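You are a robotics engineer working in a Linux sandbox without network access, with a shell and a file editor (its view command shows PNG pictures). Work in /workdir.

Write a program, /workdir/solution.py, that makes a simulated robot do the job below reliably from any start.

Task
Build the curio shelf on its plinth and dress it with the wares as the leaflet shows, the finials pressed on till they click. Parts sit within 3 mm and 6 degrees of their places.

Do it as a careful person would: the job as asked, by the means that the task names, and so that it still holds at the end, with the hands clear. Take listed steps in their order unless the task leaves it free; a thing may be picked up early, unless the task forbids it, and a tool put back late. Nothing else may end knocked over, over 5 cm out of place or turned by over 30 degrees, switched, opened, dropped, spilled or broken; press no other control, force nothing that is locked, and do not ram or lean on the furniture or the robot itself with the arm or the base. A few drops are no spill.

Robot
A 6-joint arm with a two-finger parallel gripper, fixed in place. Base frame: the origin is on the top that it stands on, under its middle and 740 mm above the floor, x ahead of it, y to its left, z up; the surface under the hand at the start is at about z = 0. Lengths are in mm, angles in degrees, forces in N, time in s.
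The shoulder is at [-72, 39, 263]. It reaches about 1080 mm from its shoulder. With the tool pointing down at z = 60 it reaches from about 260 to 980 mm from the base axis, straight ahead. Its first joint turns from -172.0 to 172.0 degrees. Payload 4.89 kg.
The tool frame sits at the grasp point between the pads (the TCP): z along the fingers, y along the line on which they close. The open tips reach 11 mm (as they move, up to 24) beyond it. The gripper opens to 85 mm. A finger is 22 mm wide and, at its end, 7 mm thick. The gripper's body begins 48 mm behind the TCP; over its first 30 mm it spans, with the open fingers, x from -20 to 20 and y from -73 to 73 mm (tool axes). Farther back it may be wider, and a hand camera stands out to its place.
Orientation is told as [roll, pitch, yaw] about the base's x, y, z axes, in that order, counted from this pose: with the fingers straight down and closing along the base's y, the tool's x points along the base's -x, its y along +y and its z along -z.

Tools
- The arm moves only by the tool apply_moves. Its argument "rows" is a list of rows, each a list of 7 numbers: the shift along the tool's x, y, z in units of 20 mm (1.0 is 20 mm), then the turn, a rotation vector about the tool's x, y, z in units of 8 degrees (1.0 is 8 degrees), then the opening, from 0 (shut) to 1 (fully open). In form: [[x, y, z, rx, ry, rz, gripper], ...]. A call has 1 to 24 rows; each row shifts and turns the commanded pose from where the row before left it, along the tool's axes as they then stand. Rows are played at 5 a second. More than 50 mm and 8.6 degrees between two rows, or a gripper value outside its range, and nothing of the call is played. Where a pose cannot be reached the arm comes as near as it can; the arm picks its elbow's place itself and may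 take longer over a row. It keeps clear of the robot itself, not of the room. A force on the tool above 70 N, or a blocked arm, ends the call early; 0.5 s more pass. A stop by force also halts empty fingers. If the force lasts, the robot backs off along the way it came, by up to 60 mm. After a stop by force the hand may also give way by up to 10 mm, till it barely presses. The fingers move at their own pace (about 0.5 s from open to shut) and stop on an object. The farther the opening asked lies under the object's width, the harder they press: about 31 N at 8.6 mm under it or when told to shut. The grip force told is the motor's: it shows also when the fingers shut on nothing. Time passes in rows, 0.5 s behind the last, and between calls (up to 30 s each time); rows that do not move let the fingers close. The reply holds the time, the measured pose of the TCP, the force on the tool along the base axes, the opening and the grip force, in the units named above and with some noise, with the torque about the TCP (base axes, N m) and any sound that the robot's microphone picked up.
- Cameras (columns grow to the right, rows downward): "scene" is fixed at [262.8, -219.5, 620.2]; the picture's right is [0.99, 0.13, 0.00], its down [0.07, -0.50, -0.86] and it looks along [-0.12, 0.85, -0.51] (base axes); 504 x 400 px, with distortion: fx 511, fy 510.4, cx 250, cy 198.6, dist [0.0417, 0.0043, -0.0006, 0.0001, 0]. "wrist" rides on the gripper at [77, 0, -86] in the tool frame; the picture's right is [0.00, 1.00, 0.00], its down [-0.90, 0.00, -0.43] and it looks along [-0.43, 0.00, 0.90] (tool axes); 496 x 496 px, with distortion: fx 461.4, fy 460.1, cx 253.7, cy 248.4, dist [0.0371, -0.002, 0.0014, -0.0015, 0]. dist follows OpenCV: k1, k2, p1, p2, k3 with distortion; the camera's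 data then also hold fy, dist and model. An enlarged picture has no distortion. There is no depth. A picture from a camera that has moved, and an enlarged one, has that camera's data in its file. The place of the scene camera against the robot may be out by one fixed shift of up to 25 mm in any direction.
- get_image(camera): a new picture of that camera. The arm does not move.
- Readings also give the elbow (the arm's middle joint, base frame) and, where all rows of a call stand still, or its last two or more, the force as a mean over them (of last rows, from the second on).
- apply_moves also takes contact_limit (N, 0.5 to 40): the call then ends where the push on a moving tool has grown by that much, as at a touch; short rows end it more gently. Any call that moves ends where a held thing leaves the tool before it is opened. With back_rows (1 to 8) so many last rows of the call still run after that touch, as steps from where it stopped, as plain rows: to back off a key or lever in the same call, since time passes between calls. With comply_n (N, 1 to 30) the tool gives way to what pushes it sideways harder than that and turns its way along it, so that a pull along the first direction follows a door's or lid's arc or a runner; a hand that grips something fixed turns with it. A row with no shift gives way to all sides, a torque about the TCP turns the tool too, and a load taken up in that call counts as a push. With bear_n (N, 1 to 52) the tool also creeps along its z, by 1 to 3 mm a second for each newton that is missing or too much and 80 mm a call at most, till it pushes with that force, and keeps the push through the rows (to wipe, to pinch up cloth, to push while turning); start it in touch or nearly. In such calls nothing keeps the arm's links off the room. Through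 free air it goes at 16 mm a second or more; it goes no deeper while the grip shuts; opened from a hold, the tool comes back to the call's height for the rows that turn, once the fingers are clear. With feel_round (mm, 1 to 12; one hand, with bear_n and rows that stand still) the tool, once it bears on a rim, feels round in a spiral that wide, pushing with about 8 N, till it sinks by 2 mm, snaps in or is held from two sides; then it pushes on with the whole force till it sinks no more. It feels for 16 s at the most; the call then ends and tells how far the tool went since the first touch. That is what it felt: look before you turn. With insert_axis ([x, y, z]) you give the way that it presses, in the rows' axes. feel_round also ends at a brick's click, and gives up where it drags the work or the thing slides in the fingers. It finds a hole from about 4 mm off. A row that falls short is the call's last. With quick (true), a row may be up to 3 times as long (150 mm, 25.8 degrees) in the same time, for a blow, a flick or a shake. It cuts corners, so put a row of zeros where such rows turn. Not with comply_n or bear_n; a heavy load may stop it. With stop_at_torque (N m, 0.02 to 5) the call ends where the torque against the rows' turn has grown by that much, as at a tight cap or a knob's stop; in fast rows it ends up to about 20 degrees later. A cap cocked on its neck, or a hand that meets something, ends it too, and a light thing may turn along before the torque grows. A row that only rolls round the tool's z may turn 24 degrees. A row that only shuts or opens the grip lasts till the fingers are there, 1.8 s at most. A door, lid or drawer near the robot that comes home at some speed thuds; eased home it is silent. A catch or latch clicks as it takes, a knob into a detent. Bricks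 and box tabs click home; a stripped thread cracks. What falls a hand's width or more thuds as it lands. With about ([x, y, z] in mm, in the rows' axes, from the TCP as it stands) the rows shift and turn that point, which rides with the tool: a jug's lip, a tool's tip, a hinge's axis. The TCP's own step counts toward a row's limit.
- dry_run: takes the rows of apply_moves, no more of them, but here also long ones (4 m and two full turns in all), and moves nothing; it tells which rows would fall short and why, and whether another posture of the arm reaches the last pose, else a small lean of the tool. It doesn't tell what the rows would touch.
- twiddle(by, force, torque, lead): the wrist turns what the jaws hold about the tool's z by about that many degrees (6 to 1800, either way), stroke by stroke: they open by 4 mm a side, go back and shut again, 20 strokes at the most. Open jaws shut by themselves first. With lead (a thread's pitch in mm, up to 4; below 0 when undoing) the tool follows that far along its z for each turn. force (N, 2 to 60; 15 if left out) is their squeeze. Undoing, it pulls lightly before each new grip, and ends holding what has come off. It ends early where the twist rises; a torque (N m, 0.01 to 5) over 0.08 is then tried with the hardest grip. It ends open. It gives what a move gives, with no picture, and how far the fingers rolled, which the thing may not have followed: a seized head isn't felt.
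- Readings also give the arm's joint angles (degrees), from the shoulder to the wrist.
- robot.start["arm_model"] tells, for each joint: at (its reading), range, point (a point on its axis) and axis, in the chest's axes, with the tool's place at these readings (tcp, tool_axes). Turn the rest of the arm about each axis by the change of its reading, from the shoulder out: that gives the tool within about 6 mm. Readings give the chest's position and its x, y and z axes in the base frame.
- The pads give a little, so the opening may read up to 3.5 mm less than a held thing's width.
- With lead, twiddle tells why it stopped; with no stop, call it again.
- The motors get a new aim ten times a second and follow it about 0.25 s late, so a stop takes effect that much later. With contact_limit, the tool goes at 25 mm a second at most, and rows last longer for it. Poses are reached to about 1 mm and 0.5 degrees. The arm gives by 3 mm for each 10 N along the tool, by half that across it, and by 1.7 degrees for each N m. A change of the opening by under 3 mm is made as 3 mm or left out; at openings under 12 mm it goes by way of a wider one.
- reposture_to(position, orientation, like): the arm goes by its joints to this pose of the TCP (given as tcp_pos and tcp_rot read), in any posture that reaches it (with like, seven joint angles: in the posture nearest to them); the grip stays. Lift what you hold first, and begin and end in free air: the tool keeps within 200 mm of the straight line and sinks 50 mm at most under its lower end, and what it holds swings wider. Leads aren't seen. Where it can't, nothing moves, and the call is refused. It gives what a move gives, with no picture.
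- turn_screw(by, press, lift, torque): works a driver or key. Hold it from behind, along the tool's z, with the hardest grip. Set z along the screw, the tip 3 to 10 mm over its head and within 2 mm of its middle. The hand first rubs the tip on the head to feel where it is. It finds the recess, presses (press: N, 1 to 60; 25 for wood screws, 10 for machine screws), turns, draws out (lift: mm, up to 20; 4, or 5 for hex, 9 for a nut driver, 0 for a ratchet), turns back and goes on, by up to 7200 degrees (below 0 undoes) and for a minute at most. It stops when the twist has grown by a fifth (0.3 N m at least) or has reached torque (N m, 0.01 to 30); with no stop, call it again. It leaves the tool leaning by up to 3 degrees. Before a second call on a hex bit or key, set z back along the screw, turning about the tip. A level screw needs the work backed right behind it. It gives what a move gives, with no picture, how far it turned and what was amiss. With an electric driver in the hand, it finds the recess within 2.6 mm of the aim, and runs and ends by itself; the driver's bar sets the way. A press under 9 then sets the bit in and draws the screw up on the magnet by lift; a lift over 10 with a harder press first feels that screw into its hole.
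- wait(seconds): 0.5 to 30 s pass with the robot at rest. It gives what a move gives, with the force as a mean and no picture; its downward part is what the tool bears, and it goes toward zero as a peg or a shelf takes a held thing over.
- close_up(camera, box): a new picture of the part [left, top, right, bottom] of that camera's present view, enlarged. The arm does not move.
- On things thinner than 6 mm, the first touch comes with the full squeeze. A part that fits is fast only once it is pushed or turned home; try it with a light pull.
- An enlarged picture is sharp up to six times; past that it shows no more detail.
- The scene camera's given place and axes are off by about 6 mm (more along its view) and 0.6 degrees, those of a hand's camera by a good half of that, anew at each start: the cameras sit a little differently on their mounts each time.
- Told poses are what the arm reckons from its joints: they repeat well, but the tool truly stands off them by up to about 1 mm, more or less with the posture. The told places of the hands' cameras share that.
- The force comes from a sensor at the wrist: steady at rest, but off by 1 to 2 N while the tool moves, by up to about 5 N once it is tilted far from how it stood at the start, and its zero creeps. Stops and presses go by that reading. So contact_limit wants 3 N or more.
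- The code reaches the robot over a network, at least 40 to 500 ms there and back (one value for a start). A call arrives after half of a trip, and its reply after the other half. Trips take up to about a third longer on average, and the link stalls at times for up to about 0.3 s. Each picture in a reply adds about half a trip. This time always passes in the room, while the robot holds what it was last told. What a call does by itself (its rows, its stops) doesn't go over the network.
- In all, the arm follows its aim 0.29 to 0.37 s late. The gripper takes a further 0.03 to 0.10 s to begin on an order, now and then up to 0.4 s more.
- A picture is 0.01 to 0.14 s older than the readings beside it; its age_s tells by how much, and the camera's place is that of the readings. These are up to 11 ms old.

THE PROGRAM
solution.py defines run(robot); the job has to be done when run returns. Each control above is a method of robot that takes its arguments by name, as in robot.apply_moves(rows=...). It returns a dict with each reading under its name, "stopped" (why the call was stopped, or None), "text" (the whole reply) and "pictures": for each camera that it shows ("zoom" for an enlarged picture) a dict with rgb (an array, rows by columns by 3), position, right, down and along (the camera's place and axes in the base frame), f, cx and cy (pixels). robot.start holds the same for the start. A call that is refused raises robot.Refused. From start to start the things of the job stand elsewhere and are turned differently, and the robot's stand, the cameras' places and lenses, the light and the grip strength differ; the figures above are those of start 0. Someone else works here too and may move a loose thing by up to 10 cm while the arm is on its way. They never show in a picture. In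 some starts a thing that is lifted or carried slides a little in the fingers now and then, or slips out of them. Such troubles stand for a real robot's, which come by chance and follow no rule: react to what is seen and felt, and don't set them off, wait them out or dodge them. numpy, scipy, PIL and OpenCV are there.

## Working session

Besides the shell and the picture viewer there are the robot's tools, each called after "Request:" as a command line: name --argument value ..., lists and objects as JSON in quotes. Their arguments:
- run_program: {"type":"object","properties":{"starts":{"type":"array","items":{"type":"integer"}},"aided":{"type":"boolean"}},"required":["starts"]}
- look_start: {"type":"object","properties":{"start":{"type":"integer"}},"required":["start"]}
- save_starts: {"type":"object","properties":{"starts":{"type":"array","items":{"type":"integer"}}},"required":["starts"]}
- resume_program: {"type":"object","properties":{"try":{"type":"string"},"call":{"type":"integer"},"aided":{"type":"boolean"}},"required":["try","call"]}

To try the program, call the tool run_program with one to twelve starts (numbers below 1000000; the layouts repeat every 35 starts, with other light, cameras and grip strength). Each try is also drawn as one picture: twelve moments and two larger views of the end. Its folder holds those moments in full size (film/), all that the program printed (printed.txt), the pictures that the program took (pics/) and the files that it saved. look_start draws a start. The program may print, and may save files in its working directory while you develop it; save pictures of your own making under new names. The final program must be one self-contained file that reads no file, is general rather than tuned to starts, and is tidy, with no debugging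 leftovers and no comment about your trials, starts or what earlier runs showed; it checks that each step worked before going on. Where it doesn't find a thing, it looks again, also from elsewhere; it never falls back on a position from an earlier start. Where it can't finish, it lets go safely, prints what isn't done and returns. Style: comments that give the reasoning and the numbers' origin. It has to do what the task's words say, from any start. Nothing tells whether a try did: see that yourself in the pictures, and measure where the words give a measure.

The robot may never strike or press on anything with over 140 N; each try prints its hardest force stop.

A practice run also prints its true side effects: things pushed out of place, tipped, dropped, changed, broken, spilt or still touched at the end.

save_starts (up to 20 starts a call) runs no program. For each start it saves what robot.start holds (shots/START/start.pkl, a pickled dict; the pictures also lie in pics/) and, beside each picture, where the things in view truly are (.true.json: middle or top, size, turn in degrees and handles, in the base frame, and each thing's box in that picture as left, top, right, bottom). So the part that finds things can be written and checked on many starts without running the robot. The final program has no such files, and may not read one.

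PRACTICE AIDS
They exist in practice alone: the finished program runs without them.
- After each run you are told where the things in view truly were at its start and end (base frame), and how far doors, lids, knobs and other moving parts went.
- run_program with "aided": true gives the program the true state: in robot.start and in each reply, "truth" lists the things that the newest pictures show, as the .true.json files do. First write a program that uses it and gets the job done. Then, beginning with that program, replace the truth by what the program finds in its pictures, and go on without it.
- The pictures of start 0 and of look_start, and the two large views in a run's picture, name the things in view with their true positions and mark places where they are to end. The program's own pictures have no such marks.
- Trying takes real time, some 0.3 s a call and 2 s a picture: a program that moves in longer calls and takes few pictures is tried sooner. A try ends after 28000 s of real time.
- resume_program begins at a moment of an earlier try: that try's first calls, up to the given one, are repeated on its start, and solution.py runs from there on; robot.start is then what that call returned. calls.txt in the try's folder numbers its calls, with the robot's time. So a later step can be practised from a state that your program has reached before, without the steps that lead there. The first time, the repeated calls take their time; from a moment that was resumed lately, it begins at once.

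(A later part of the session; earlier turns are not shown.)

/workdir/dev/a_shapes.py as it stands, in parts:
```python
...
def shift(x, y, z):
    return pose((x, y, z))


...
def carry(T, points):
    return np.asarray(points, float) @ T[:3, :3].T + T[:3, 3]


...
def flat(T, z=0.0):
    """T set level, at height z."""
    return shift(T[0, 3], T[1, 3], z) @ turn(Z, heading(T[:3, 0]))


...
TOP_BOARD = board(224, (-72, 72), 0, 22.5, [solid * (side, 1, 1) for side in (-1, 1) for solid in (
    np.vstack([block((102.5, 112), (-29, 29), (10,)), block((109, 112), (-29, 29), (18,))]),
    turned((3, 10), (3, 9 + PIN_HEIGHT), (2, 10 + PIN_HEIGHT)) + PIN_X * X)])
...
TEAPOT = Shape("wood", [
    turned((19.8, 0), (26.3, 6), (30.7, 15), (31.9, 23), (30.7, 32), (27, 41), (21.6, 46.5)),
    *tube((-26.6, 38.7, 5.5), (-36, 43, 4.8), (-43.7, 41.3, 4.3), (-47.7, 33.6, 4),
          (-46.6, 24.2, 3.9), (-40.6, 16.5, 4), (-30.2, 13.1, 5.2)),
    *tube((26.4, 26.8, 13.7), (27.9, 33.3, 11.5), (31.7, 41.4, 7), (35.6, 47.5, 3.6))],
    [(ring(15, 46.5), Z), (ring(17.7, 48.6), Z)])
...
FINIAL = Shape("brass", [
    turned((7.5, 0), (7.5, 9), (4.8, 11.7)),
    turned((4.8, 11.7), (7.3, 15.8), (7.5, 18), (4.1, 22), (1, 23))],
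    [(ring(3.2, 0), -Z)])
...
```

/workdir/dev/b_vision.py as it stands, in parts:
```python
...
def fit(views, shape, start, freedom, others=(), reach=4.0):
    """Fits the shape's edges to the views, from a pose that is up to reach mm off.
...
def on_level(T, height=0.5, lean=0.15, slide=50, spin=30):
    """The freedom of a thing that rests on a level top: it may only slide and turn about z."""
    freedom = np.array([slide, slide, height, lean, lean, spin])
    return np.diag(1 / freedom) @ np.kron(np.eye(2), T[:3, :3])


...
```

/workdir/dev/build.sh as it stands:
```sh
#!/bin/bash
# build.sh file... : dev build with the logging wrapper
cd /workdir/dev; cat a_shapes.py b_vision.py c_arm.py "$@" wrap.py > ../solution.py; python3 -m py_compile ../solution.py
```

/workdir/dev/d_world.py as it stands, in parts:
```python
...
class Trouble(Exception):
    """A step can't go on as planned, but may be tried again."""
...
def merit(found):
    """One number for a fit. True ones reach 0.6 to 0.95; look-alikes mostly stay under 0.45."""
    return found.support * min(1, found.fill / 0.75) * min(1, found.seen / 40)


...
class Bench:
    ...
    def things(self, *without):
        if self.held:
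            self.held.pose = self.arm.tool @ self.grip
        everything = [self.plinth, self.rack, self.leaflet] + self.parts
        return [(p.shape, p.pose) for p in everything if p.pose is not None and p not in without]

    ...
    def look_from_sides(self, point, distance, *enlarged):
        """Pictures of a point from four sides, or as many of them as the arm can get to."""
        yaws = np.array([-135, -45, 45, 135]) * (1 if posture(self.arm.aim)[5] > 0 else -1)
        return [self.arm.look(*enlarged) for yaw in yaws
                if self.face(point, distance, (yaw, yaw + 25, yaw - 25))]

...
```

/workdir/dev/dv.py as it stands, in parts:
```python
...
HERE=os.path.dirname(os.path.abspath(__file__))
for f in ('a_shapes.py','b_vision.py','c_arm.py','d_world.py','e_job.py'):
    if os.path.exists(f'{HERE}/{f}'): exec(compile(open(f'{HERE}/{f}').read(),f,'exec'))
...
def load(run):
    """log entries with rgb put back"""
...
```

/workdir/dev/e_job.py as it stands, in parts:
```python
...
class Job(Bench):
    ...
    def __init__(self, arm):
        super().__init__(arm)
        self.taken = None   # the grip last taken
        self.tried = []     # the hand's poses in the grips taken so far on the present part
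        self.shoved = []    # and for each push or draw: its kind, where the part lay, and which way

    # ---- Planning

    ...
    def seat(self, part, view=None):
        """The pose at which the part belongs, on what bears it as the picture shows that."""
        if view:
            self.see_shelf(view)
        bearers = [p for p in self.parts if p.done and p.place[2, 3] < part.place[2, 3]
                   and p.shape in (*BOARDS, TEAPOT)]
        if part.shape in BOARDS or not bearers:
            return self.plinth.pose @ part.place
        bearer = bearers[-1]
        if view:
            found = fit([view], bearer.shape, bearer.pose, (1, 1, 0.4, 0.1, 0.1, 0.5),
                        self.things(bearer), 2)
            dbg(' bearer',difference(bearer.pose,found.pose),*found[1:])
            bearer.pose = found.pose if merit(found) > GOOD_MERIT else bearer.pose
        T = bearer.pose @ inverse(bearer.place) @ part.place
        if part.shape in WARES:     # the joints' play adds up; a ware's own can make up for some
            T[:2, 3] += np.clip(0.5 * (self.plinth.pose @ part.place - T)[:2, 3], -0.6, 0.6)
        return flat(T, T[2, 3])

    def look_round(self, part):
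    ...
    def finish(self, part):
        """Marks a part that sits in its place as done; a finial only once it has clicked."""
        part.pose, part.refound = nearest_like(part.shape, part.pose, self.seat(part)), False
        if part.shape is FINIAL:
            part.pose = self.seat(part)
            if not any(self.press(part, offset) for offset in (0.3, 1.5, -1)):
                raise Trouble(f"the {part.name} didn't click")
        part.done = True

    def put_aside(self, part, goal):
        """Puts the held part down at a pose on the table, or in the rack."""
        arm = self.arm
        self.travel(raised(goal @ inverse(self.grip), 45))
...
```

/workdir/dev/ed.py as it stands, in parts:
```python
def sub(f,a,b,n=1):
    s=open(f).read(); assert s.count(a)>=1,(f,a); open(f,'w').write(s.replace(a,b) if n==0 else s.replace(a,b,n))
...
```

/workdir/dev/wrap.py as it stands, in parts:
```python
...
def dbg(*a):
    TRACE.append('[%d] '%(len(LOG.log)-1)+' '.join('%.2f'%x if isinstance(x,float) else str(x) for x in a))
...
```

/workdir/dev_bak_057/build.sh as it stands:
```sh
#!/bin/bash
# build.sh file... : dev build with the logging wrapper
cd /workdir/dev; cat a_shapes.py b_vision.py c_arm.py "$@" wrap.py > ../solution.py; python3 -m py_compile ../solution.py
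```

View /workdir/v/a.png

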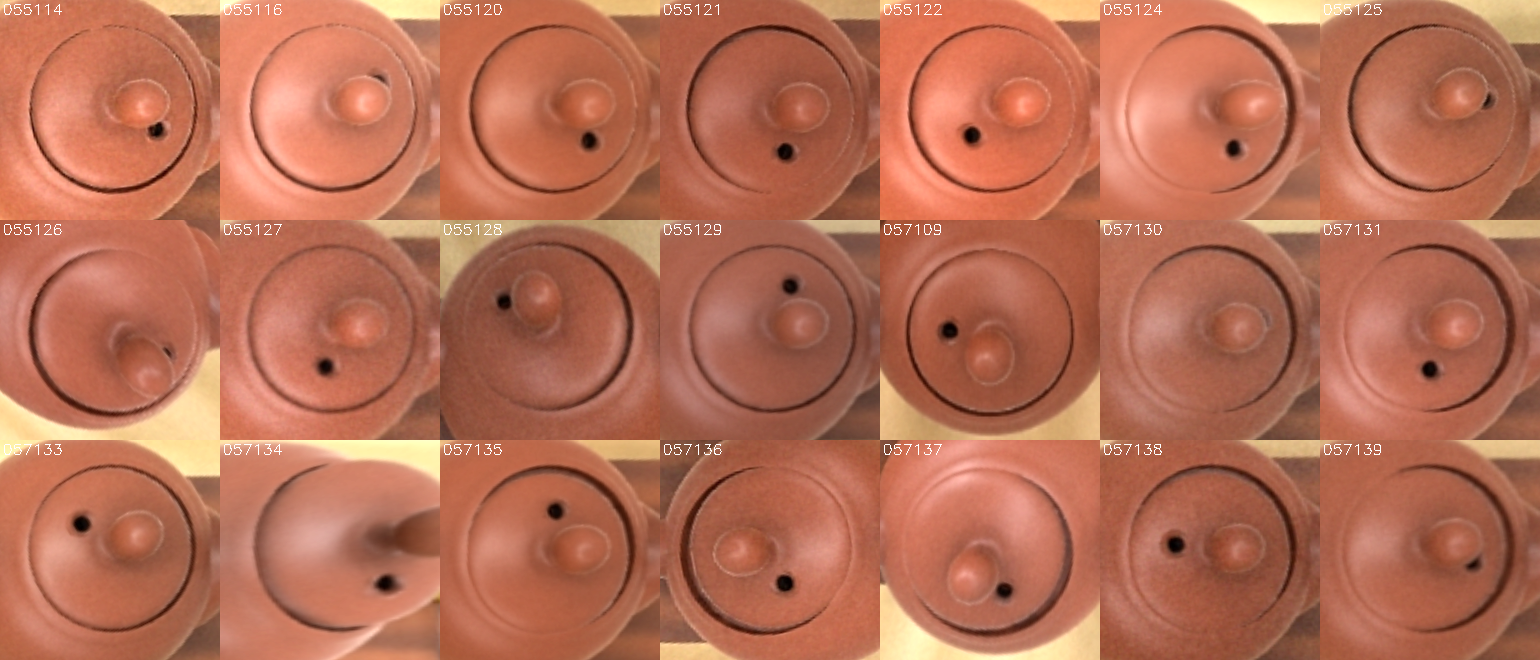

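```bash
cd /workdir/dev; cat > t91.py <<'E'
"""wares: height of touch against true offset along the line of sight (relative to the bearer)"""
import glob,sys,re,pickle,numpy as np
np.set_printoptions(precision=2,suppress=True,linewidth=220)
def vecs(l): return [np.array([float(x) for x in g.split()]) for g in re.findall(r'\[([^\]]*)\]',l[l.index(']')+1:])]
W={'red cup':('show cup','shelf plinth',-60,33),'vase':('bud vase','shelf plinth',62,59),'white cup':('show cup','long shelf board',4,103),'blue cup':('show cup','short shelf board',15,153),'teapot':('show teapot','top shelf board',-6.3,214),'lid':('show teapot lid','show teapot',6.3,243)}
res={k:[] for k in W}
for d in sorted(sum((glob.glob(f'/workdir/runs/{a}*') for a in sys.argv[1:]),[])):
    tr=open(d+'/trace.txt').read(); L=pickle.load(open(d+'/log.pkl','rb')); M=pickle.load(open(d+'/snaps.pkl','rb'))[-1]['parts'][-3]['pose']
    for w,(nm,be,x,z) in W.items():
        if f'== {w} put_home' not in tr: continue
        seg=tr[tr.rindex(f'== {w} put_home'):].split('\n')
        k=next((i for i,l in enumerate(seg) if ' placed ' in l),None)
        if k is None: continue
        seg=seg[:k+1]; c=int(seg[-1][1:seg[-1].index(']')]); T=L[c][2].get('truth')
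        if not T: continue
        a=[t for t in T if t['name']==nm and abs(t['centre'][2]-z)<1.5 and t['tilt']<2]; b=[t for t in T if t['name']==be]
        if not a or not b: continue
        dl=[l for l in seg if ' down ' in l][-1]; h=float(dl.split()[2]); dn,f=vecs(dl)
        cm=int([l for l in seg if ' miss ' in l][-1].split(']')[0][1:]); cam=next(iter(L[cm][2]['pictures'].values()))
        cd=int(dl.split(']')[0][1:]); 
        from scipy.spatial.transform import Rotation
        Rt=Rotation.from_euler('xyz',L[cd][2]['tcp_rot'],degrees=True).as_matrix()@np.diag([-1.,1,-1])
        los=np.array(a[0]['centre'])+(0,0,11)-cam['position']; u=los[:2]/np.linalg.norm(los[:2]); tan=np.linalg.norm(los[:2])/-los[2]
        e=np.array(a[0]['centre'][:2])-b[0]['centre'][:2]-x*M[:2,0]; e2=e-(Rt@dn[:3])[:2]
        res[w].append((h+0.3*f[2],e2@u,e2@(-u[1],u[0]),tan,f[2],e@u,e@(-u[1],u[0])))
for w,r in res.items():
    A=np.array(r); print(w,len(A),'mean',A.mean(0),'sd',A.std(0),'corr %.2f'%np.corrcoef(A[:,0],A[:,1])[0,1],'slope',np.polyfit(A[:,0],A[:,1],1))
print(np.array(res['lid']))
E
python3 t91.py 055 057
```

```text
red cup 24 mean [ 0.1   0.26 -0.11  0.78  2.79  0.35 -0.2 ] sd [0.55 0.57 0.6  0.14 0.85 0.64 0.73] corr 0.07 slope [0.08 0.25]
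vase 24 mean [ 0.39  0.08 -0.05  0.92  2.64  0.16 -0.05] sd [0.97 0.79 0.78 0.4  1.2  0.77 0.84] corr 0.20 slope [0.16 0.02]
white cup 23 mean [ 0.5   0.22 -0.17  0.68  2.62  0.18 -0.08] sd [0.93 0.82 0.52 0.23 1.22 0.85 0.59] corr 0.39 slope [0.35 0.05]
blue cup 23 mean [ 0.64 -0.03  0.02  0.77  3.09  0.07  0.12] sd [0.43 0.56 0.57 0.06 0.82 0.54 0.54] corr 0.60 slope [ 0.77 -0.52]
teapot 21 mean [ 1.06 -0.31  0.05  0.95  3.05 -0.22  0.07] sd [0.52 0.46 0.56 0.17 0.6  0.53 0.65] corr -0.41 slope [-0.36  0.07]
lid 20 mean [ 0.03 -0.19 -0.33  0.71  2.47 -0.11 -0.24] sd [0.56 1.02 0.64 0.09 1.12 1.01 0.72] corr 0.32 slope [ 0.58 -0.2 ]
[[ 0.58  0.66 -0.27  0.69  2.19  0.79  0.08]
 [ 0.5   0.71  0.93  0.69  2.33  0.87  0.79]
 [ 0.57  1.2   0.01  0.68  3.49  1.49 -0.24]
 [ 0.19  0.39 -0.85  0.67  2.83  0.53 -1.06]
 [ 0.27  0.74  0.58  0.7   3.98  0.73  0.11]
 [-1.23 -1.38 -0.45  0.97  0.49 -1.48 -0.59]
 [ 0.13  1.1   0.29  0.69  2.33  1.17  0.61]
 [ 0.06  0.11  0.09  0.99  2.94  0.73  0.38]
 [ 0.61  0.22  0.37  0.66  2.95 -0.26  0.27]
 [ 0.41  0.01  0.36  0.69  2.63  0.23  0.89]
 [ 0.23  0.94 -0.4   0.67  2.13  0.79  0.03]
 [-1.21 -0.28 -0.4   0.65 -0.21 -0.13 -0.22]
 [ 0.21 -1.7  -1.03  0.67  2.34 -1.51 -0.65]
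 [-0.34 -1.66 -0.59  0.66  2.47 -1.47 -0.51]
 [ 0.03 -0.63 -0.75  0.68  2.57 -0.05 -0.29]
 [-0.55  0.35 -0.99  0.73  1.88 -0.07 -0.83]
 [ 0.74 -0.68 -0.5   0.67  4.28 -0.84 -0.45]
 [-0.72 -0.67 -1.96  0.7   1.07 -0.41 -2.3 ]
 [-0.22 -0.55 -0.59  0.67  2.12 -0.9  -0.92]
 [ 0.31 -2.58 -0.34  0.65  4.49 -2.32  0.12]]
```

```bash
cd /workdir/dev; cat ed.py; python3 - <<'E'
from ed import *
sub('e_job.py','''        self.shoved = []    # and for each push or draw: its kind, where the part lay, and which way
''','''        self.shoved = []    # and for each push or draw: its kind, where the part lay, and which way
        self.sway = np.eye(4)   # how far the joints' play has let the top board stray from its place
''')
sub('e_job.py','''            T[:2, 3] += np.clip(0.5 * (self.plinth.pose @ part.place - T)[:2, 3], -0.6, 0.6)
        return flat(T, T[2, 3])
''','''            plumb = self.plinth.pose @ inverse(self.sway) @ part.place
            play = 1.2 if part.shape is TEAPOT else 0.6     # under half of what its seat leaves it
            T[:2, 3] += np.clip(0.6 * (plumb - T)[:2, 3], -play, play)
        return flat(T, T[2, 3])

    def measure_sway(self):
        """Measures the top board against the plinth, from all sides; from above it hides that."""
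        top = next(p for p in self.parts if p.shape is TOP_BOARD)
        views = self.look_from_sides(carry(self.plinth.pose, 100 * Z), 400)
        foot, head = (fit(views, p.shape, p.pose, on_level(p.pose, 2, 0.1, 3, 1), self.things(p), 3)
                      for p in (self.plinth, top))
        dbg('SWAY',len(views),(inverse(foot.pose) @ head.pose - top.place)[:3, 3],*foot[1:],*head[1:])
        if len(views) > 2 and min(merit(foot), merit(head)) > 0.55:
            self.sway = shift(*(inverse(foot.pose) @ head.pose - top.place)[:2, 3], 0)
''')
sub('e_job.py','''                raise Trouble(f"the {part.name} didn't click")
        part.done = True
''','''                raise Trouble(f"the {part.name} didn't click")
        part.done = True
        # Pressing the finials on racks the shelf by up to the play of its four storeys of joints.
        if part.shape is FINIAL and all(p.done for p in self.parts if p.shape is FINIAL):
            self.measure_sway()
''')
E
awk 'length>100 && !/dbg/ {print FILENAME": "FNR}' e_job.py; ./build.sh d_world.py e_job.py
```

```text
def sub(f,a,b,n=1):
    s=open(f).read(); assert s.count(a)>=1,(f,a); open(f,'w').write(s.replace(a,b) if n==0 else s.replace(a,b,n))
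def cut(f,a,b,new):
    s=open(f).read(); i=s.index(a); j=s.index(b,i) if b else len(s); open(f,'w').write(s[:i]+new+s[j:])
e_job.py: 152
```

```bash
cd /workdir/dev; python3 - <<'E'
from ed import *
sub('e_job.py',"# how far the joints' play has let the top board stray from its place","# how far the joints' play has let the top board stray")
E
./build.sh d_world.py e_job.py
```

```text
(no output)
```

Request:
run_program --starts '[123,132,134,140,141,142,143,144,145,146,147,148]' --aided true

```text
start 123: the program ran to its end; ended at 1316 s after 770 calls; force stops 0; side effects: none; picture: runs/059_start123/film.png
truly, at the start (base frame, mm): shelf plinth middle [146.0, -458.0, 11.0], turned -1.0 degrees; medium upright middle [409.0, -296.0, 48.0], turned -74.0 degrees; medium upright middle [426.0, -357.0, 48.0], turned -74.0 degrees; tallest upright middle [391.0, -234.0, 73.0], turned -74.0 degrees; short upright middle [435.0, -388.0, 38.0], turned -74.0 degrees; tall upright middle [400.0, -265.0, 63.0], turned -74.0 degrees; short upright middle [417.0, -326.0, 38.0], turned -74.0 degrees; long shelf board middle [257.0, -826.0, 5.0], turned 97.0 degrees; short shelf board middle [375.0, -809.0, 5.0], turned -125.0 degrees; top shelf board middle [368.0, -563.0, 9.0], turned -90.0 degrees; show cup middle [279.0, -235.0, 14.0], turned -142.0 degrees; show cup middle [141.0, -267.0, 14.0], turned 105.0 degrees; show cup middle [126.0, -350.0, 14.0], turned -107.0 degrees; bud vase middle [291.0, -323.0, 40.0], turned 111.0 degrees; show teapot middle [80.0, -753.0, 25.0], turned -22.0 degrees; show teapot lid middle [372.0, -924.0, 14.0], turned -173.0 degrees
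truly, at the end (base frame, mm): shelf plinth middle [146.0, -458.0, 11.0], turned -1.0 degrees; medium upright middle [26.0, -455.0, 52.0], turned -1.0 degrees; medium upright middle [146.0, -458.0, 52.0], turned 179.0 degrees; tallest upright middle [265.0, -461.0, 77.0], turned -1.0 degrees; short upright middle [197.0, -460.0, 162.0], turned -1.0 degrees; tall upright middle [54.0, -456.0, 137.0], turned 178.0 degrees; short upright middle [169.0, -459.0, 112.0], turned 179.0 degrees; long shelf board middle [98.0, -457.0, 87.0], turned -2.0 degrees; short shelf board middle [218.0, -460.0, 137.0], turned -1.0 degrees; top shelf board middle [125.0, -458.0, 191.0], turned 178.0 degrees; show cup middle [233.0, -460.0, 153.0], turned -168.0 degrees; show teapot middle [118.0, -457.0, 214.0], turned -1.0 degrees; show teapot lid middle [125.0, -456.0, 243.0], turned 176.0 degrees; brass finial middle [35.0, -455.0, 204.0], turned 94.0 degrees; brass finial middle [215.0, -461.0, 204.0], turned -64.0 degrees
Trying again: the red cup isn't where it was.
The shelf is built and dressed.
calls 771 real 1475 cpu 205

start 132: the program ran to its end; ended at 1469 s after 782 calls; force stops 0; side effects: none; picture: runs/059_start132/film.png
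truly, at the start (base frame, mm): shelf plinth middle [262.0, -525.0, 11.0], turned -99.0 degrees; medium upright middle [385.0, -234.0, 48.0], turned -90.0 degrees; medium upright middle [385.0, -298.0, 48.0], turned -90.0 degrees; tallest upright middle [385.0, -170.0, 73.0], turned -90.0 degrees; short upright middle [385.0, -330.0, 38.0], turned -90.0 degrees; tall upright middle [385.0, -202.0, 63.0], turned -90.0 degrees; short upright middle [385.0, -266.0, 38.0], turned -90.0 degrees; long shelf board middle [268.0, -797.0, 5.0], turned -117.0 degrees; short shelf board middle [397.0, -766.0, 5.0], turned -75.0 degrees; top shelf board middle [420.0, -492.0, 9.0], turned 81.0 degrees; show cup middle [468.0, -95.0, 14.0], turned 79.0 degrees; show cup middle [88.0, -237.0, 14.0], turned 24.0 degrees; show cup middle [262.0, -281.0, 14.0], turned -155.0 degrees; bud vase middle [176.0, -310.0, 40.0], turned -88.0 degrees; show teapot middle [117.0, -515.0, 25.0], turned 141.0 degrees; show teapot lid middle [70.0, -665.0, 14.0], turned 131.0 degrees
truly, at the end (base frame, mm): shelf plinth middle [262.0, -525.0, 11.0], turned -99.0 degrees; medium upright middle [281.0, -406.0, 52.0], turned 81.0 degrees; medium upright middle [262.0, -525.0, 52.0], turned -99.0 degrees; tallest upright middle [243.0, -643.0, 77.0], turned -99.0 degrees; short upright middle [253.0, -575.0, 162.0], turned -99.0 degrees; tall upright middle [276.0, -434.0, 137.0], turned -99.0 degrees; short upright middle [258.0, -548.0, 112.0], turned -99.0 degrees; long shelf board middle [269.0, -477.0, 87.0], turned -99.0 degrees; short shelf board middle [250.0, -596.0, 137.0], turned -99.0 degrees; top shelf board middle [264.0, -504.0, 191.0], turned 81.0 degrees; show cup middle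 [271.0, -465.0, 33.0], turned 16.0 degrees; show cup middle [268.0, -480.0, 103.0], turned 22.0 degrees; show cup middle [247.0, -611.0, 153.0], turned -13.0 degrees; bud vase middle [252.0, -586.0, 59.0], turned -67.0 degrees; show teapot middle [265.0, -498.0, 214.0], turned -100.0 degrees; show teapot lid middle [264.0, -504.0, 243.0], turned 136.0 degrees
Trying again: there is no clear way for the arm.
The shelf is built and dressed.
calls 783 real 1664 cpu 238

start 134: the program ran to its end; ended at 1556 s after 817 calls; force stops 0; side effects: none; picture: runs/059_start134/film.png
truly, at the start (base frame, mm): shelf plinth middle [284.0, -546.0, 11.0], turned -90.0 degrees; medium upright middle [329.0, -231.0, 48.0], turned -88.0 degrees; medium upright middle [331.0, -295.0, 48.0], turned -88.0 degrees; tallest upright middle [327.0, -167.0, 73.0], turned -88.0 degrees; short upright middle [332.0, -327.0, 38.0], turned -88.0 degrees; tall upright middle [328.0, -199.0, 63.0], turned -88.0 degrees; short upright middle [330.0, -263.0, 38.0], turned -88.0 degrees; long shelf board middle [370.0, -775.0, 5.0], turned -90.0 degrees; short shelf board middle [450.0, -750.0, 5.0], turned -90.0 degrees; top shelf board middle [429.0, -492.0, 9.0], turned -98.0 degrees; show cup middle [172.0, -526.0, 14.0], turned 49.0 degrees; show cup middle [67.0, -371.0, 14.0], turned -96.0 degrees; show cup middle [149.0, -361.0, 14.0], turned 36.0 degrees; bud vase middle [419.0, -287.0, 40.0], turned -119.0 degrees; show teapot middle [229.0, -888.0, 25.0], turned -171.0 degrees; show teapot lid middle [424.0, -907.0, 14.0], turned -118.0 degrees
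truly, at the end (base frame, mm): shelf plinth middle [284.0, -546.0, 11.0], turned -90.0 degrees; medium upright middle [283.0, -427.0, 52.0], turned 90.0 degrees; medium upright middle [284.0, -546.0, 52.0], turned -90.0 degrees; tallest upright middle [284.0, -666.0, 77.0], turned -90.0 degrees; short upright middle [284.0, -598.0, 162.0], turned -90.0 degrees; tall upright middle [284.0, -454.0, 137.0], turned -90.0 degrees; short upright middle [284.0, -570.0, 112.0], turned -90.0 degrees; long shelf board middle [284.0, -498.0, 87.0], turned -90.0 degrees; short shelf board middle [284.0, -619.0, 137.0], turned -90.0 degrees; top shelf board middle [284.0, -526.0, 191.0], turned -90.0 degrees; show cup middle [284.0, -487.0, 33.0], turned 59.0 degrees; show cup middle [284.0, -502.0, 103.0], turned -105.0 degrees; show cup middle [284.0, -634.0, 153.0], turned -153.0 degrees; bud vase middle [284.0, -608.0, 59.0], turned -158.0 degrees; show teapot middle [283.0, -519.0, 214.0], turned -90.0 degrees; show teapot lid middle [283.0, -524.0, 243.0], turned -160.0 degrees
Trying again: the vase isn't where it was.
Trying again: the blue cup doesn't seem to sit well.
The shelf is built and dressed.
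calls 818 real 1747 cpu 253

start 140: the program ran to its end; ended at 1616 s after 843 calls; force stops 0; side effects: none; picture: runs/059_start140/film.png
truly, at the start (base frame, mm): shelf plinth middle [241.0, 595.0, 11.0], turned 47.0 degrees; medium upright middle [-28.0, 507.0, 48.0], turned 56.0 degrees; medium upright middle [8.0, 560.0, 48.0], turned 56.0 degrees; tallest upright middle [-64.0, 454.0, 73.0], turned 56.0 degrees; short upright middle [26.0, 587.0, 38.0], turned 56.0 degrees; tall upright middle [-46.0, 480.0, 63.0], turned 56.0 degrees; short upright middle [-10.0, 533.0, 38.0], turned 56.0 degrees; long shelf board middle [415.0, 858.0, 5.0], turned -127.0 degrees; short shelf board middle [263.0, 869.0, 5.0], turned 47.0 degrees; top shelf board middle [108.0, 731.0, 9.0], turned 46.0 degrees; show cup middle [-202.0, 488.0, 14.0], turned -48.0 degrees; show cup middle [-120.0, 569.0, 14.0], turned -108.0 degrees; show cup middle [127.0, 413.0, 14.0], turned 82.0 degrees; bud vase middle [344.0, 562.0, 40.0], turned 63.0 degrees; show teapot middle [522.0, 726.0, 25.0], turned -107.0 degrees; show teapot lid middle [479.0, 804.0, 14.0], turned -39.0 degrees
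truly, at the end (base frame, mm): shelf plinth middle [241.0, 595.0, 11.0], turned 47.0 degrees; medium upright middle [160.0, 507.0, 52.0], turned -133.0 degrees; medium upright middle [241.0, 595.0, 52.0], turned 47.0 degrees; tallest upright middle [322.0, 683.0, 77.0], turned 48.0 degrees; short upright middle [276.0, 632.0, 162.0], turned 48.0 degrees; tall upright middle [179.0, 526.0, 137.0], turned 48.0 degrees; short upright middle [257.0, 612.0, 112.0], turned 48.0 degrees; long shelf board middle [209.0, 559.0, 87.0], turned 47.0 degrees; short shelf board middle [290.0, 648.0, 137.0], turned 48.0 degrees; top shelf board middle [227.0, 579.0, 191.0], turned 48.0 degrees; show cup middle [201.0, 551.0, 33.0], turned -90.0 degrees; show cup middle [212.0, 562.0, 103.0], turned 17.0 degrees; show cup middle [300.0, 660.0, 153.0], turned 95.0 degrees; bud vase middle [283.0, 641.0, 59.0], turned 70.0 degrees; show teapot middle [223.0, 574.0, 214.0], turned 47.0 degrees; show teapot lid middle [227.0, 578.0, 243.0], turned -37.0 degrees
Trying again: the long board slipped out of the fingers.
Trying again: the teapot slipped out of the fingers.
The shelf is built and dressed.
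calls 844 real 1763 cpu 267

start 141: the program ran to its end; ended at 1706 s after 776 calls; force stops 0; side effects: none; picture: runs/059_start141/film.png
truly, at the start (base frame, mm): shelf plinth middle [64.0, -612.0, 11.0], turned 173.0 degrees; medium upright middle [416.0, -305.0, 48.0], turned -103.0 degrees; medium upright middle [402.0, -368.0, 48.0], turned -103.0 degrees; tallest upright middle [430.0, -243.0, 73.0], turned -103.0 degrees; short upright middle [395.0, -399.0, 38.0], turned -103.0 degrees; tall upright middle [423.0, -274.0, 63.0], turned -103.0 degrees; short upright middle [409.0, -336.0, 38.0], turned -103.0 degrees; long shelf board middle [383.0, -828.0, 5.0], turned -86.0 degrees; short shelf board middle [518.0, -882.0, 5.0], turned -32.0 degrees; top shelf board middle [417.0, -596.0, 9.0], turned -97.0 degrees; show cup middle [251.0, -465.0, 14.0], turned -96.0 degrees; show cup middle [269.0, -363.0, 14.0], turned 163.0 degrees; show cup middle [34.0, -464.0, 14.0], turned -30.0 degrees; bud vase middle [303.0, -248.0, 40.0], turned 119.0 degrees; show teapot middle [231.0, -784.0, 25.0], turned 157.0 degrees; show teapot lid middle [307.0, -695.0, 14.0], turned 132.0 degrees
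truly, at the end (base frame, mm): shelf plinth middle [64.0, -612.0, 11.0], turned 173.0 degrees; medium upright middle [183.0, -626.0, 52.0], turned 174.0 degrees; medium upright middle [64.0, -612.0, 52.0], turned 174.0 degrees; tallest upright middle [-55.0, -599.0, 77.0], turned -7.0 degrees; short upright middle [13.0, -607.0, 162.0], turned 174.0 degrees; tall upright middle [155.0, -622.0, 137.0], turned -6.0 degrees; short upright middle [40.0, -610.0, 112.0], turned 174.0 degrees; long shelf board middle [112.0, -618.0, 87.0], turned 174.0 degrees; short shelf board middle [-8.0, -605.0, 137.0], turned 173.0 degrees; top shelf board middle [84.0, -614.0, 191.0], turned 174.0 degrees; show cup middle [124.0, -620.0, 33.0], turned -161.0 degrees; show cup middle [108.0, -618.0, 103.0], turned -142.0 degrees; show cup middle [-22.0, -604.0, 153.0], turned 1.0 degrees; bud vase middle [3.0, -606.0, 59.0], turned 34.0 degrees; show teapot middle [91.0, -616.0, 214.0], turned 174.0 degrees; show teapot lid middle [85.0, -615.0, 243.0], turned 84.0 degrees
Trying again: the vase isn't where it was.
The shelf is built and dressed.
calls 777 real 1722 cpu 237

start 142: the program ran to its end; ended at 1466 s after 828 calls; force stops 0; side effects: none; picture: runs/059_start142/film.png
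truly, at the start (base frame, mm): shelf plinth middle [131.0, -632.0, 11.0], turned 167.0 degrees; medium upright middle [358.0, -271.0, 48.0], turned -97.0 degrees; medium upright middle [350.0, -334.0, 48.0], turned -97.0 degrees; tallest upright middle [366.0, -207.0, 73.0], turned -97.0 degrees; short upright middle [346.0, -366.0, 38.0], turned -97.0 degrees; tall upright middle [362.0, -239.0, 63.0], turned -97.0 degrees; short upright middle [354.0, -302.0, 38.0], turned -97.0 degrees; long shelf board middle [354.0, -831.0, 5.0], turned -89.0 degrees; short shelf board middle [450.0, -800.0, 5.0], turned -90.0 degrees; top shelf board middle [370.0, -594.0, 9.0], turned -73.0 degrees; show cup middle [162.0, -505.0, 14.0], turned 49.0 degrees; show cup middle [159.0, -368.0, 14.0], turned -140.0 degrees; show cup middle [253.0, -367.0, 14.0], turned 28.0 degrees; bud vase middle [207.0, -284.0, 40.0], turned 124.0 degrees; show teapot middle [204.0, -842.0, 25.0], turned -139.0 degrees; show teapot lid middle [258.0, -932.0, 14.0], turned 13.0 degrees
truly, at the end (base frame, mm): shelf plinth middle [131.0, -632.0, 11.0], turned 167.0 degrees; medium upright middle [248.0, -659.0, 52.0], turned 167.0 degrees; medium upright middle [131.0, -632.0, 52.0], turned -13.0 degrees; tallest upright middle [14.0, -605.0, 77.0], turned 167.0 degrees; short upright middle [81.0, -619.0, 162.0], turned -13.0 degrees; tall upright middle [220.0, -653.0, 137.0], turned -13.0 degrees; short upright middle [108.0, -626.0, 112.0], turned -13.0 degrees; long shelf board middle [178.0, -642.0, 87.0], turned 167.0 degrees; short shelf board middle [60.0, -615.0, 137.0], turned 167.0 degrees; top shelf board middle [151.0, -636.0, 191.0], turned -13.0 degrees; show cup middle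 [189.0, -646.0, 33.0], turned 95.0 degrees; show cup middle [174.0, -641.0, 103.0], turned -72.0 degrees; show cup middle [45.0, -612.0, 153.0], turned 95.0 degrees; bud vase middle [70.0, -618.0, 59.0], turned 69.0 degrees; show teapot middle [157.0, -638.0, 214.0], turned 166.0 degrees; show teapot lid middle [151.0, -634.0, 243.0], turned -71.0 degrees
Trying again: the left finial slipped out of the fingers.
The shelf is built and dressed.
calls 829 real 1856 cpu 348

start 143: the program ran to its end; ended at 1417 s after 828 calls; force stops 0; side effects: none; picture: runs/059_start143/film.png
truly, at the start (base frame, mm): shelf plinth middle [508.0, -184.0, 11.0], turned -50.0 degrees; medium upright middle [406.0, 109.0, 48.0], turned -44.0 degrees; medium upright middle [452.0, 64.0, 48.0], turned -44.0 degrees; tallest upright middle [360.0, 153.0, 73.0], turned -44.0 degrees; short upright middle [475.0, 42.0, 38.0], turned -44.0 degrees; tall upright middle [383.0, 131.0, 63.0], turned -44.0 degrees; short upright middle [429.0, 87.0, 38.0], turned -44.0 degrees; long shelf board middle [753.0, -239.0, 5.0], turned -44.0 degrees; short shelf board middle [906.0, -218.0, 5.0], turned 153.0 degrees; top shelf board middle [623.0, -47.0, 9.0], turned -51.0 degrees; show cup middle [300.0, -58.0, 14.0], turned 57.0 degrees; show cup middle [365.0, -220.0, 14.0], turned 141.0 degrees; show cup middle [478.0, -327.0, 14.0], turned 121.0 degrees; bud vase middle [437.0, 203.0, 40.0], turned 152.0 degrees; show teapot middle [646.0, -396.0, 25.0], turned -147.0 degrees; show teapot lid middle [533.0, -374.0, 14.0], turned 148.0 degrees
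truly, at the end (base frame, mm): shelf plinth middle [508.0, -184.0, 11.0], turned -50.0 degrees; medium upright middle [431.0, -92.0, 52.0], turned 130.0 degrees; medium upright middle [508.0, -184.0, 52.0], turned -50.0 degrees; tallest upright middle [584.0, -276.0, 77.0], turned -50.0 degrees; short upright middle [541.0, -224.0, 162.0], turned -50.0 degrees; tall upright middle [449.0, -114.0, 137.0], turned -50.0 degrees; short upright middle [523.0, -203.0, 112.0], turned -50.0 degrees; long shelf board middle [477.0, -147.0, 87.0], turned -50.0 degrees; short shelf board middle [554.0, -240.0, 137.0], turned -50.0 degrees; top shelf board middle [495.0, -169.0, 191.0], turned -50.0 degrees; show cup middle [470.0, -137.0, 33.0], turned 65.0 degrees; show cup middle [480.0, -150.0, 103.0], turned -48.0 degrees; show cup middle [563.0, -252.0, 153.0], turned -70.0 degrees; bud vase middle [548.0, -232.0, 59.0], turned 103.0 degrees; show teapot middle [491.0, -164.0, 214.0], turned -51.0 degrees; show teapot lid middle [494.0, -168.0, 243.0], turned 174.0 degrees
Trying again: the top board slipped out of the fingers.
Trying again: the left finial isn't where it was.
The shelf is built and dressed.
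calls 829 real 1730 cpu 271

start 144: the program ran to its end; ended at 1207 s after 703 calls; force stops 0; side effects: none; picture: runs/059_start144/film.png
truly, at the start (base frame, mm): shelf plinth middle [162.0, -504.0, 11.0], turned -11.0 degrees; medium upright middle [384.0, -325.0, 48.0], turned -75.0 degrees; medium upright middle [401.0, -387.0, 48.0], turned -75.0 degrees; tallest upright middle [367.0, -263.0, 73.0], turned -75.0 degrees; short upright middle [409.0, -417.0, 38.0], turned -75.0 degrees; tall upright middle [376.0, -294.0, 63.0], turned -75.0 degrees; short upright middle [392.0, -356.0, 38.0], turned -75.0 degrees; long shelf board middle [317.0, -764.0, 5.0], turned -87.0 degrees; short shelf board middle [405.0, -818.0, 5.0], turned -84.0 degrees; top shelf board middle [430.0, -586.0, 9.0], turned -89.0 degrees; show cup middle [123.0, -620.0, 14.0], turned 103.0 degrees; show cup middle [200.0, -384.0, 14.0], turned -59.0 degrees; show cup middle [204.0, -643.0, 14.0], turned -59.0 degrees; bud vase middle [212.0, -296.0, 40.0], turned 68.0 degrees; show teapot middle [59.0, -768.0, 25.0], turned 59.0 degrees; show teapot lid middle [239.0, -874.0, 14.0], turned 171.0 degrees
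truly, at the end (base frame, mm): shelf plinth middle [162.0, -504.0, 11.0], turned -11.0 degrees; medium upright middle [44.0, -482.0, 52.0], turned -11.0 degrees; medium upright middle [162.0, -505.0, 52.0], turned -11.0 degrees; tallest upright middle [280.0, -526.0, 77.0], turned -10.0 degrees; short upright middle [213.0, -515.0, 162.0], turned -10.0 degrees; tall upright middle [72.0, -488.0, 137.0], turned 169.0 degrees; short upright middle [186.0, -510.0, 112.0], turned -10.0 degrees; long shelf board middle [115.0, -496.0, 87.0], turned -11.0 degrees; short shelf board middle [234.0, -519.0, 137.0], turned -10.0 degrees; top shelf board middle [142.0, -502.0, 191.0], turned 169.0 degrees; show cup middle [103.0, -494.0, 33.0], turned 33.0 degrees; show cup middle [120.0, -496.0, 103.0], turned -151.0 degrees; show cup middle [248.0, -521.0, 153.0], turned 163.0 degrees; bud vase middle [223.0, -516.0, 59.0], turned 117.0 degrees; show teapot middle [137.0, -500.0, 214.0], turned -11.0 degrees; show teapot lid middle [143.0, -500.0, 243.0], turned 155.0 degrees
The shelf is built and dressed.
calls 704 real 1131 cpu 158

start 145: the program ran to its end; ended at 1186 s after 719 calls; force stops 0; side effects: none; picture: runs/059_start145/film.png
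truly, at the start (base frame, mm): shelf plinth middle [592.0, -225.0, 11.0], turned -44.0 degrees; medium upright middle [518.0, 63.0, 48.0], turned -40.0 degrees; medium upright middle [567.0, 21.0, 48.0], turned -40.0 degrees; tallest upright middle [469.0, 104.0, 73.0], turned -40.0 degrees; short upright middle [592.0, 1.0, 38.0], turned -40.0 degrees; tall upright middle [494.0, 83.0, 63.0], turned -40.0 degrees; short upright middle [543.0, 42.0, 38.0], turned -40.0 degrees; long shelf board middle [862.0, -379.0, 5.0], turned -54.0 degrees; short shelf board middle [880.0, -252.0, 5.0], turned -40.0 degrees; top shelf board middle [715.0, -128.0, 9.0], turned -60.0 degrees; show cup middle [499.0, -303.0, 14.0], turned -34.0 degrees; show cup middle [425.0, -251.0, 14.0], turned 141.0 degrees; show cup middle [392.0, 19.0, 14.0], turned -11.0 degrees; bud vase middle [312.0, -108.0, 40.0], turned -116.0 degrees; show teapot middle [640.0, -441.0, 25.0], turned 10.0 degrees; show teapot lid middle [807.0, -539.0, 14.0], turned -172.0 degrees
truly, at the end (base frame, mm): shelf plinth middle [592.0, -225.0, 11.0], turned -44.0 degrees; medium upright middle [507.0, -141.0, 52.0], turned 136.0 degrees; medium upright middle [592.0, -225.0, 52.0], turned -44.0 degrees; tallest upright middle [678.0, -309.0, 77.0], turned -44.0 degrees; short upright middle [629.0, -262.0, 162.0], turned -45.0 degrees; tall upright middle [526.0, -161.0, 137.0], turned -45.0 degrees; short upright middle [609.0, -242.0, 112.0], turned -44.0 degrees; long shelf board middle [558.0, -192.0, 87.0], turned -44.0 degrees; short shelf board middle [644.0, -276.0, 137.0], turned -44.0 degrees; top shelf board middle [577.0, -211.0, 191.0], turned -45.0 degrees; show cup middle [550.0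, -183.0, 33.0], turned -19.0 degrees; show cup middle [561.0, -194.0, 103.0], turned -41.0 degrees; show cup middle [654.0, -287.0, 153.0], turned -93.0 degrees; bud vase middle [637.0, -268.0, 59.0], turned 1.0 degrees; show teapot middle [573.0, -207.0, 214.0], turned -45.0 degrees; show teapot lid middle [577.0, -210.0, 243.0], turned -166.0 degrees
The shelf is built and dressed.
calls 720 real 1301 cpu 192

start 146: the program ran to its end; ended at 1544 s after 814 calls; force stops 0; side effects: none; picture: runs/059_start146/film.png
truly, at the start (base frame, mm): shelf plinth middle [143.0, -651.0, 11.0], turned 159.0 degrees; medium upright middle [375.0, -301.0, 48.0], turned -102.0 degrees; medium upright middle [361.0, -364.0, 48.0], turned -102.0 degrees; tallest upright middle [388.0, -239.0, 73.0], turned -102.0 degrees; short upright middle [355.0, -395.0, 38.0], turned -102.0 degrees; tall upright middle [381.0, -270.0, 63.0], turned -102.0 degrees; short upright middle [368.0, -332.0, 38.0], turned -102.0 degrees; long shelf board middle [347.0, -853.0, 5.0], turned -85.0 degrees; short shelf board middle [556.0, -830.0, 5.0], turned -16.0 degrees; top shelf board middle [385.0, -562.0, 9.0], turned -92.0 degrees; show cup middle [97.0, -456.0, 14.0], turned -33.0 degrees; show cup middle [263.0, -403.0, 14.0], turned 15.0 degrees; show cup middle [265.0, -499.0, 14.0], turned 31.0 degrees; bud vase middle [206.0, -292.0, 40.0], turned 122.0 degrees; show teapot middle [232.0, -812.0, 25.0], turned -168.0 degrees; show teapot lid middle [177.0, -523.0, 14.0], turned 99.0 degrees
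truly, at the end (base frame, mm): shelf plinth middle [143.0, -651.0, 11.0], turned 159.0 degrees; medium upright middle [256.0, -693.0, 52.0], turned 159.0 degrees; medium upright middle [144.0, -651.0, 52.0], turned -21.0 degrees; tallest upright middle [32.0, -609.0, 77.0], turned -21.0 degrees; short upright middle [96.0, -632.0, 162.0], turned -20.0 degrees; tall upright middle [231.0, -684.0, 137.0], turned -21.0 degrees; short upright middle [122.0, -643.0, 112.0], turned -20.0 degrees; long shelf board middle [189.0, -668.0, 87.0], turned 159.0 degrees; short shelf board middle [76.0, -625.0, 137.0], turned 160.0 degrees; top shelf board middle [164.0, -658.0, 191.0], turned -21.0 degrees; show cup middle [200.0, -673.0, 33.0], turned 26.0 degrees; show cup middle [186.0, -667.0, 103.0], turned 97.0 degrees; show cup middle [63.0, -620.0, 153.0], turned 77.0 degrees; bud vase middle [86.0, -630.0, 59.0], turned 36.0 degrees; show teapot middle [169.0, -660.0, 214.0], turned 159.0 degrees; show teapot lid middle [163.0, -657.0, 243.0], turned 105.0 degrees
Trying again: the short board slipped out of the fingers.
Trying again: the blue cup isn't where it was.
The shelf is built and dressed.
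calls 815 real 1731 cpu 274

start 147: the program ran to its end; ended at 1313 s after 759 calls; force stops 0; side effects: none; picture: runs/059_start147/film.png
truly, at the start (base frame, mm): shelf plinth middle [260.0, -580.0, 11.0], turned -90.0 degrees; medium upright middle [386.0, -337.0, 48.0], turned -76.0 degrees; medium upright middle [401.0, -399.0, 48.0], turned -76.0 degrees; tallest upright middle [370.0, -275.0, 73.0], turned -76.0 degrees; short upright middle [409.0, -430.0, 38.0], turned -76.0 degrees; tall upright middle [378.0, -306.0, 63.0], turned -76.0 degrees; short upright middle [393.0, -368.0, 38.0], turned -76.0 degrees; long shelf board middle [384.0, -822.0, 5.0], turned -91.0 degrees; short shelf board middle [537.0, -884.0, 5.0], turned 166.0 degrees; top shelf board middle [412.0, -597.0, 9.0], turned -80.0 degrees; show cup middle [131.0, -556.0, 14.0], turned -169.0 degrees; show cup middle [216.0, -355.0, 14.0], turned -145.0 degrees; show cup middle [225.0, -255.0, 14.0], turned -165.0 degrees; bud vase middle [64.0, -421.0, 40.0], turned -166.0 degrees; show teapot middle [51.0, -669.0, 25.0], turned -122.0 degrees; show teapot lid middle [303.0, -797.0, 14.0], turned -148.0 degrees
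truly, at the end (base frame, mm): shelf plinth middle [260.0, -580.0, 11.0], turned -90.0 degrees; medium upright middle [260.0, -460.0, 52.0], turned -90.0 degrees; medium upright middle [260.0, -580.0, 52.0], turned -90.0 degrees; tallest upright middle [260.0, -700.0, 77.0], turned -90.0 degrees; short upright middle [260.0, -631.0, 162.0], turned -90.0 degrees; tall upright middle [259.0, -488.0, 137.0], turned -90.0 degrees; long shelf board middle [260.0, -532.0, 87.0], turned -90.0 degrees; short shelf board middle [260.0, -653.0, 137.0], turned -90.0 degrees; top shelf board middle [259.0, -559.0, 191.0], turned -90.0 degrees; show cup middle [260.0, -537.0, 103.0], turned 23.0 degrees; show cup middle [260.0, -668.0, 153.0], turned -156.0 degrees; bud vase middle [260.0, -643.0, 59.0], turned -106.0 degrees; show teapot middle [259.0, -553.0, 214.0], turned -90.0 degrees; show teapot lid middle [260.0, -559.0, 243.0], turned -125.0 degrees; brass finial middle [259.0, -469.0, 204.0], turned 177.0 degrees; brass finial middle [260.0, -649.0, 204.0], turned 105.0 degrees
The shelf is built and dressed.
calls 760 real 1623 cpu 240

start 148: the program ran to its end; ended at 1382 s after 750 calls; force stops 0; side effects: none; picture: runs/059_start148/film.png
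truly, at the start (base frame, mm): shelf plinth middle [248.0, 598.0, 11.0], turned 46.0 degrees; medium upright middle [-41.0, 529.0, 48.0], turned 26.0 degrees; medium upright middle [16.0, 556.0, 48.0], turned 26.0 degrees; tallest upright middle [-99.0, 501.0, 73.0], turned 26.0 degrees; short upright middle [45.0, 570.0, 38.0], turned 26.0 degrees; tall upright middle [-70.0, 515.0, 63.0], turned 26.0 degrees; long shelf board middle [357.0, 866.0, 5.0], turned 46.0 degrees; short shelf board middle [247.0, 884.0, 5.0], turned 45.0 degrees; top shelf board middle [136.0, 710.0, 9.0], turned 45.0 degrees; show cup middle [292.0, 417.0, 14.0], turned -34.0 degrees; show cup middle [136.0, 285.0, 14.0], turned -140.0 degrees; show cup middle [62.0, 431.0, 14.0], turned -140.0 degrees; bud vase middle [199.0, 398.0, 40.0], turned 114.0 degrees; show teapot middle [433.0, 778.0, 25.0], turned -104.0 degrees; show teapot lid middle [405.0, 627.0, 14.0], turned 59.0 degrees; brass finial middle [228.0, 717.0, 8.0], turned -172.0 degrees
truly, at the end (base frame, mm): shelf plinth middle [248.0, 598.0, 11.0], turned 46.0 degrees; medium upright middle [164.0, 512.0, 52.0], turned -135.0 degrees; medium upright middle [248.0, 598.0, 52.0], turned 45.0 degrees; tallest upright middle [332.0, 684.0, 77.0], turned 46.0 degrees; short upright middle [285.0, 635.0, 162.0], turned 46.0 degrees; tall upright middle [184.0, 532.0, 137.0], turned 45.0 degrees; short upright middle [265.0, 615.0, 112.0], turned 46.0 degrees; long shelf board middle [215.0, 564.0, 87.0], turned 45.0 degrees; short shelf board middle [299.0, 650.0, 137.0], turned 46.0 degrees; top shelf board middle [235.0, 583.0, 191.0], turned 45.0 degrees; show cup middle [218.0, 568.0, 103.0], turned -96.0 degrees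; show cup middle [310.0, 661.0, 153.0], turned -160.0 degrees; bud vase middle [292.0, 642.0, 59.0], turned 90.0 degrees; show teapot middle [230.0, 579.0, 214.0], turned 45.0 degrees; show teapot lid middle [235.0, 582.0, 243.0], turned -77.0 degrees; brass finial middle [298.0, 647.0, 204.0], turned 85.0 degrees
The shelf is built and dressed.
calls 751 real 1546 cpu 215
```

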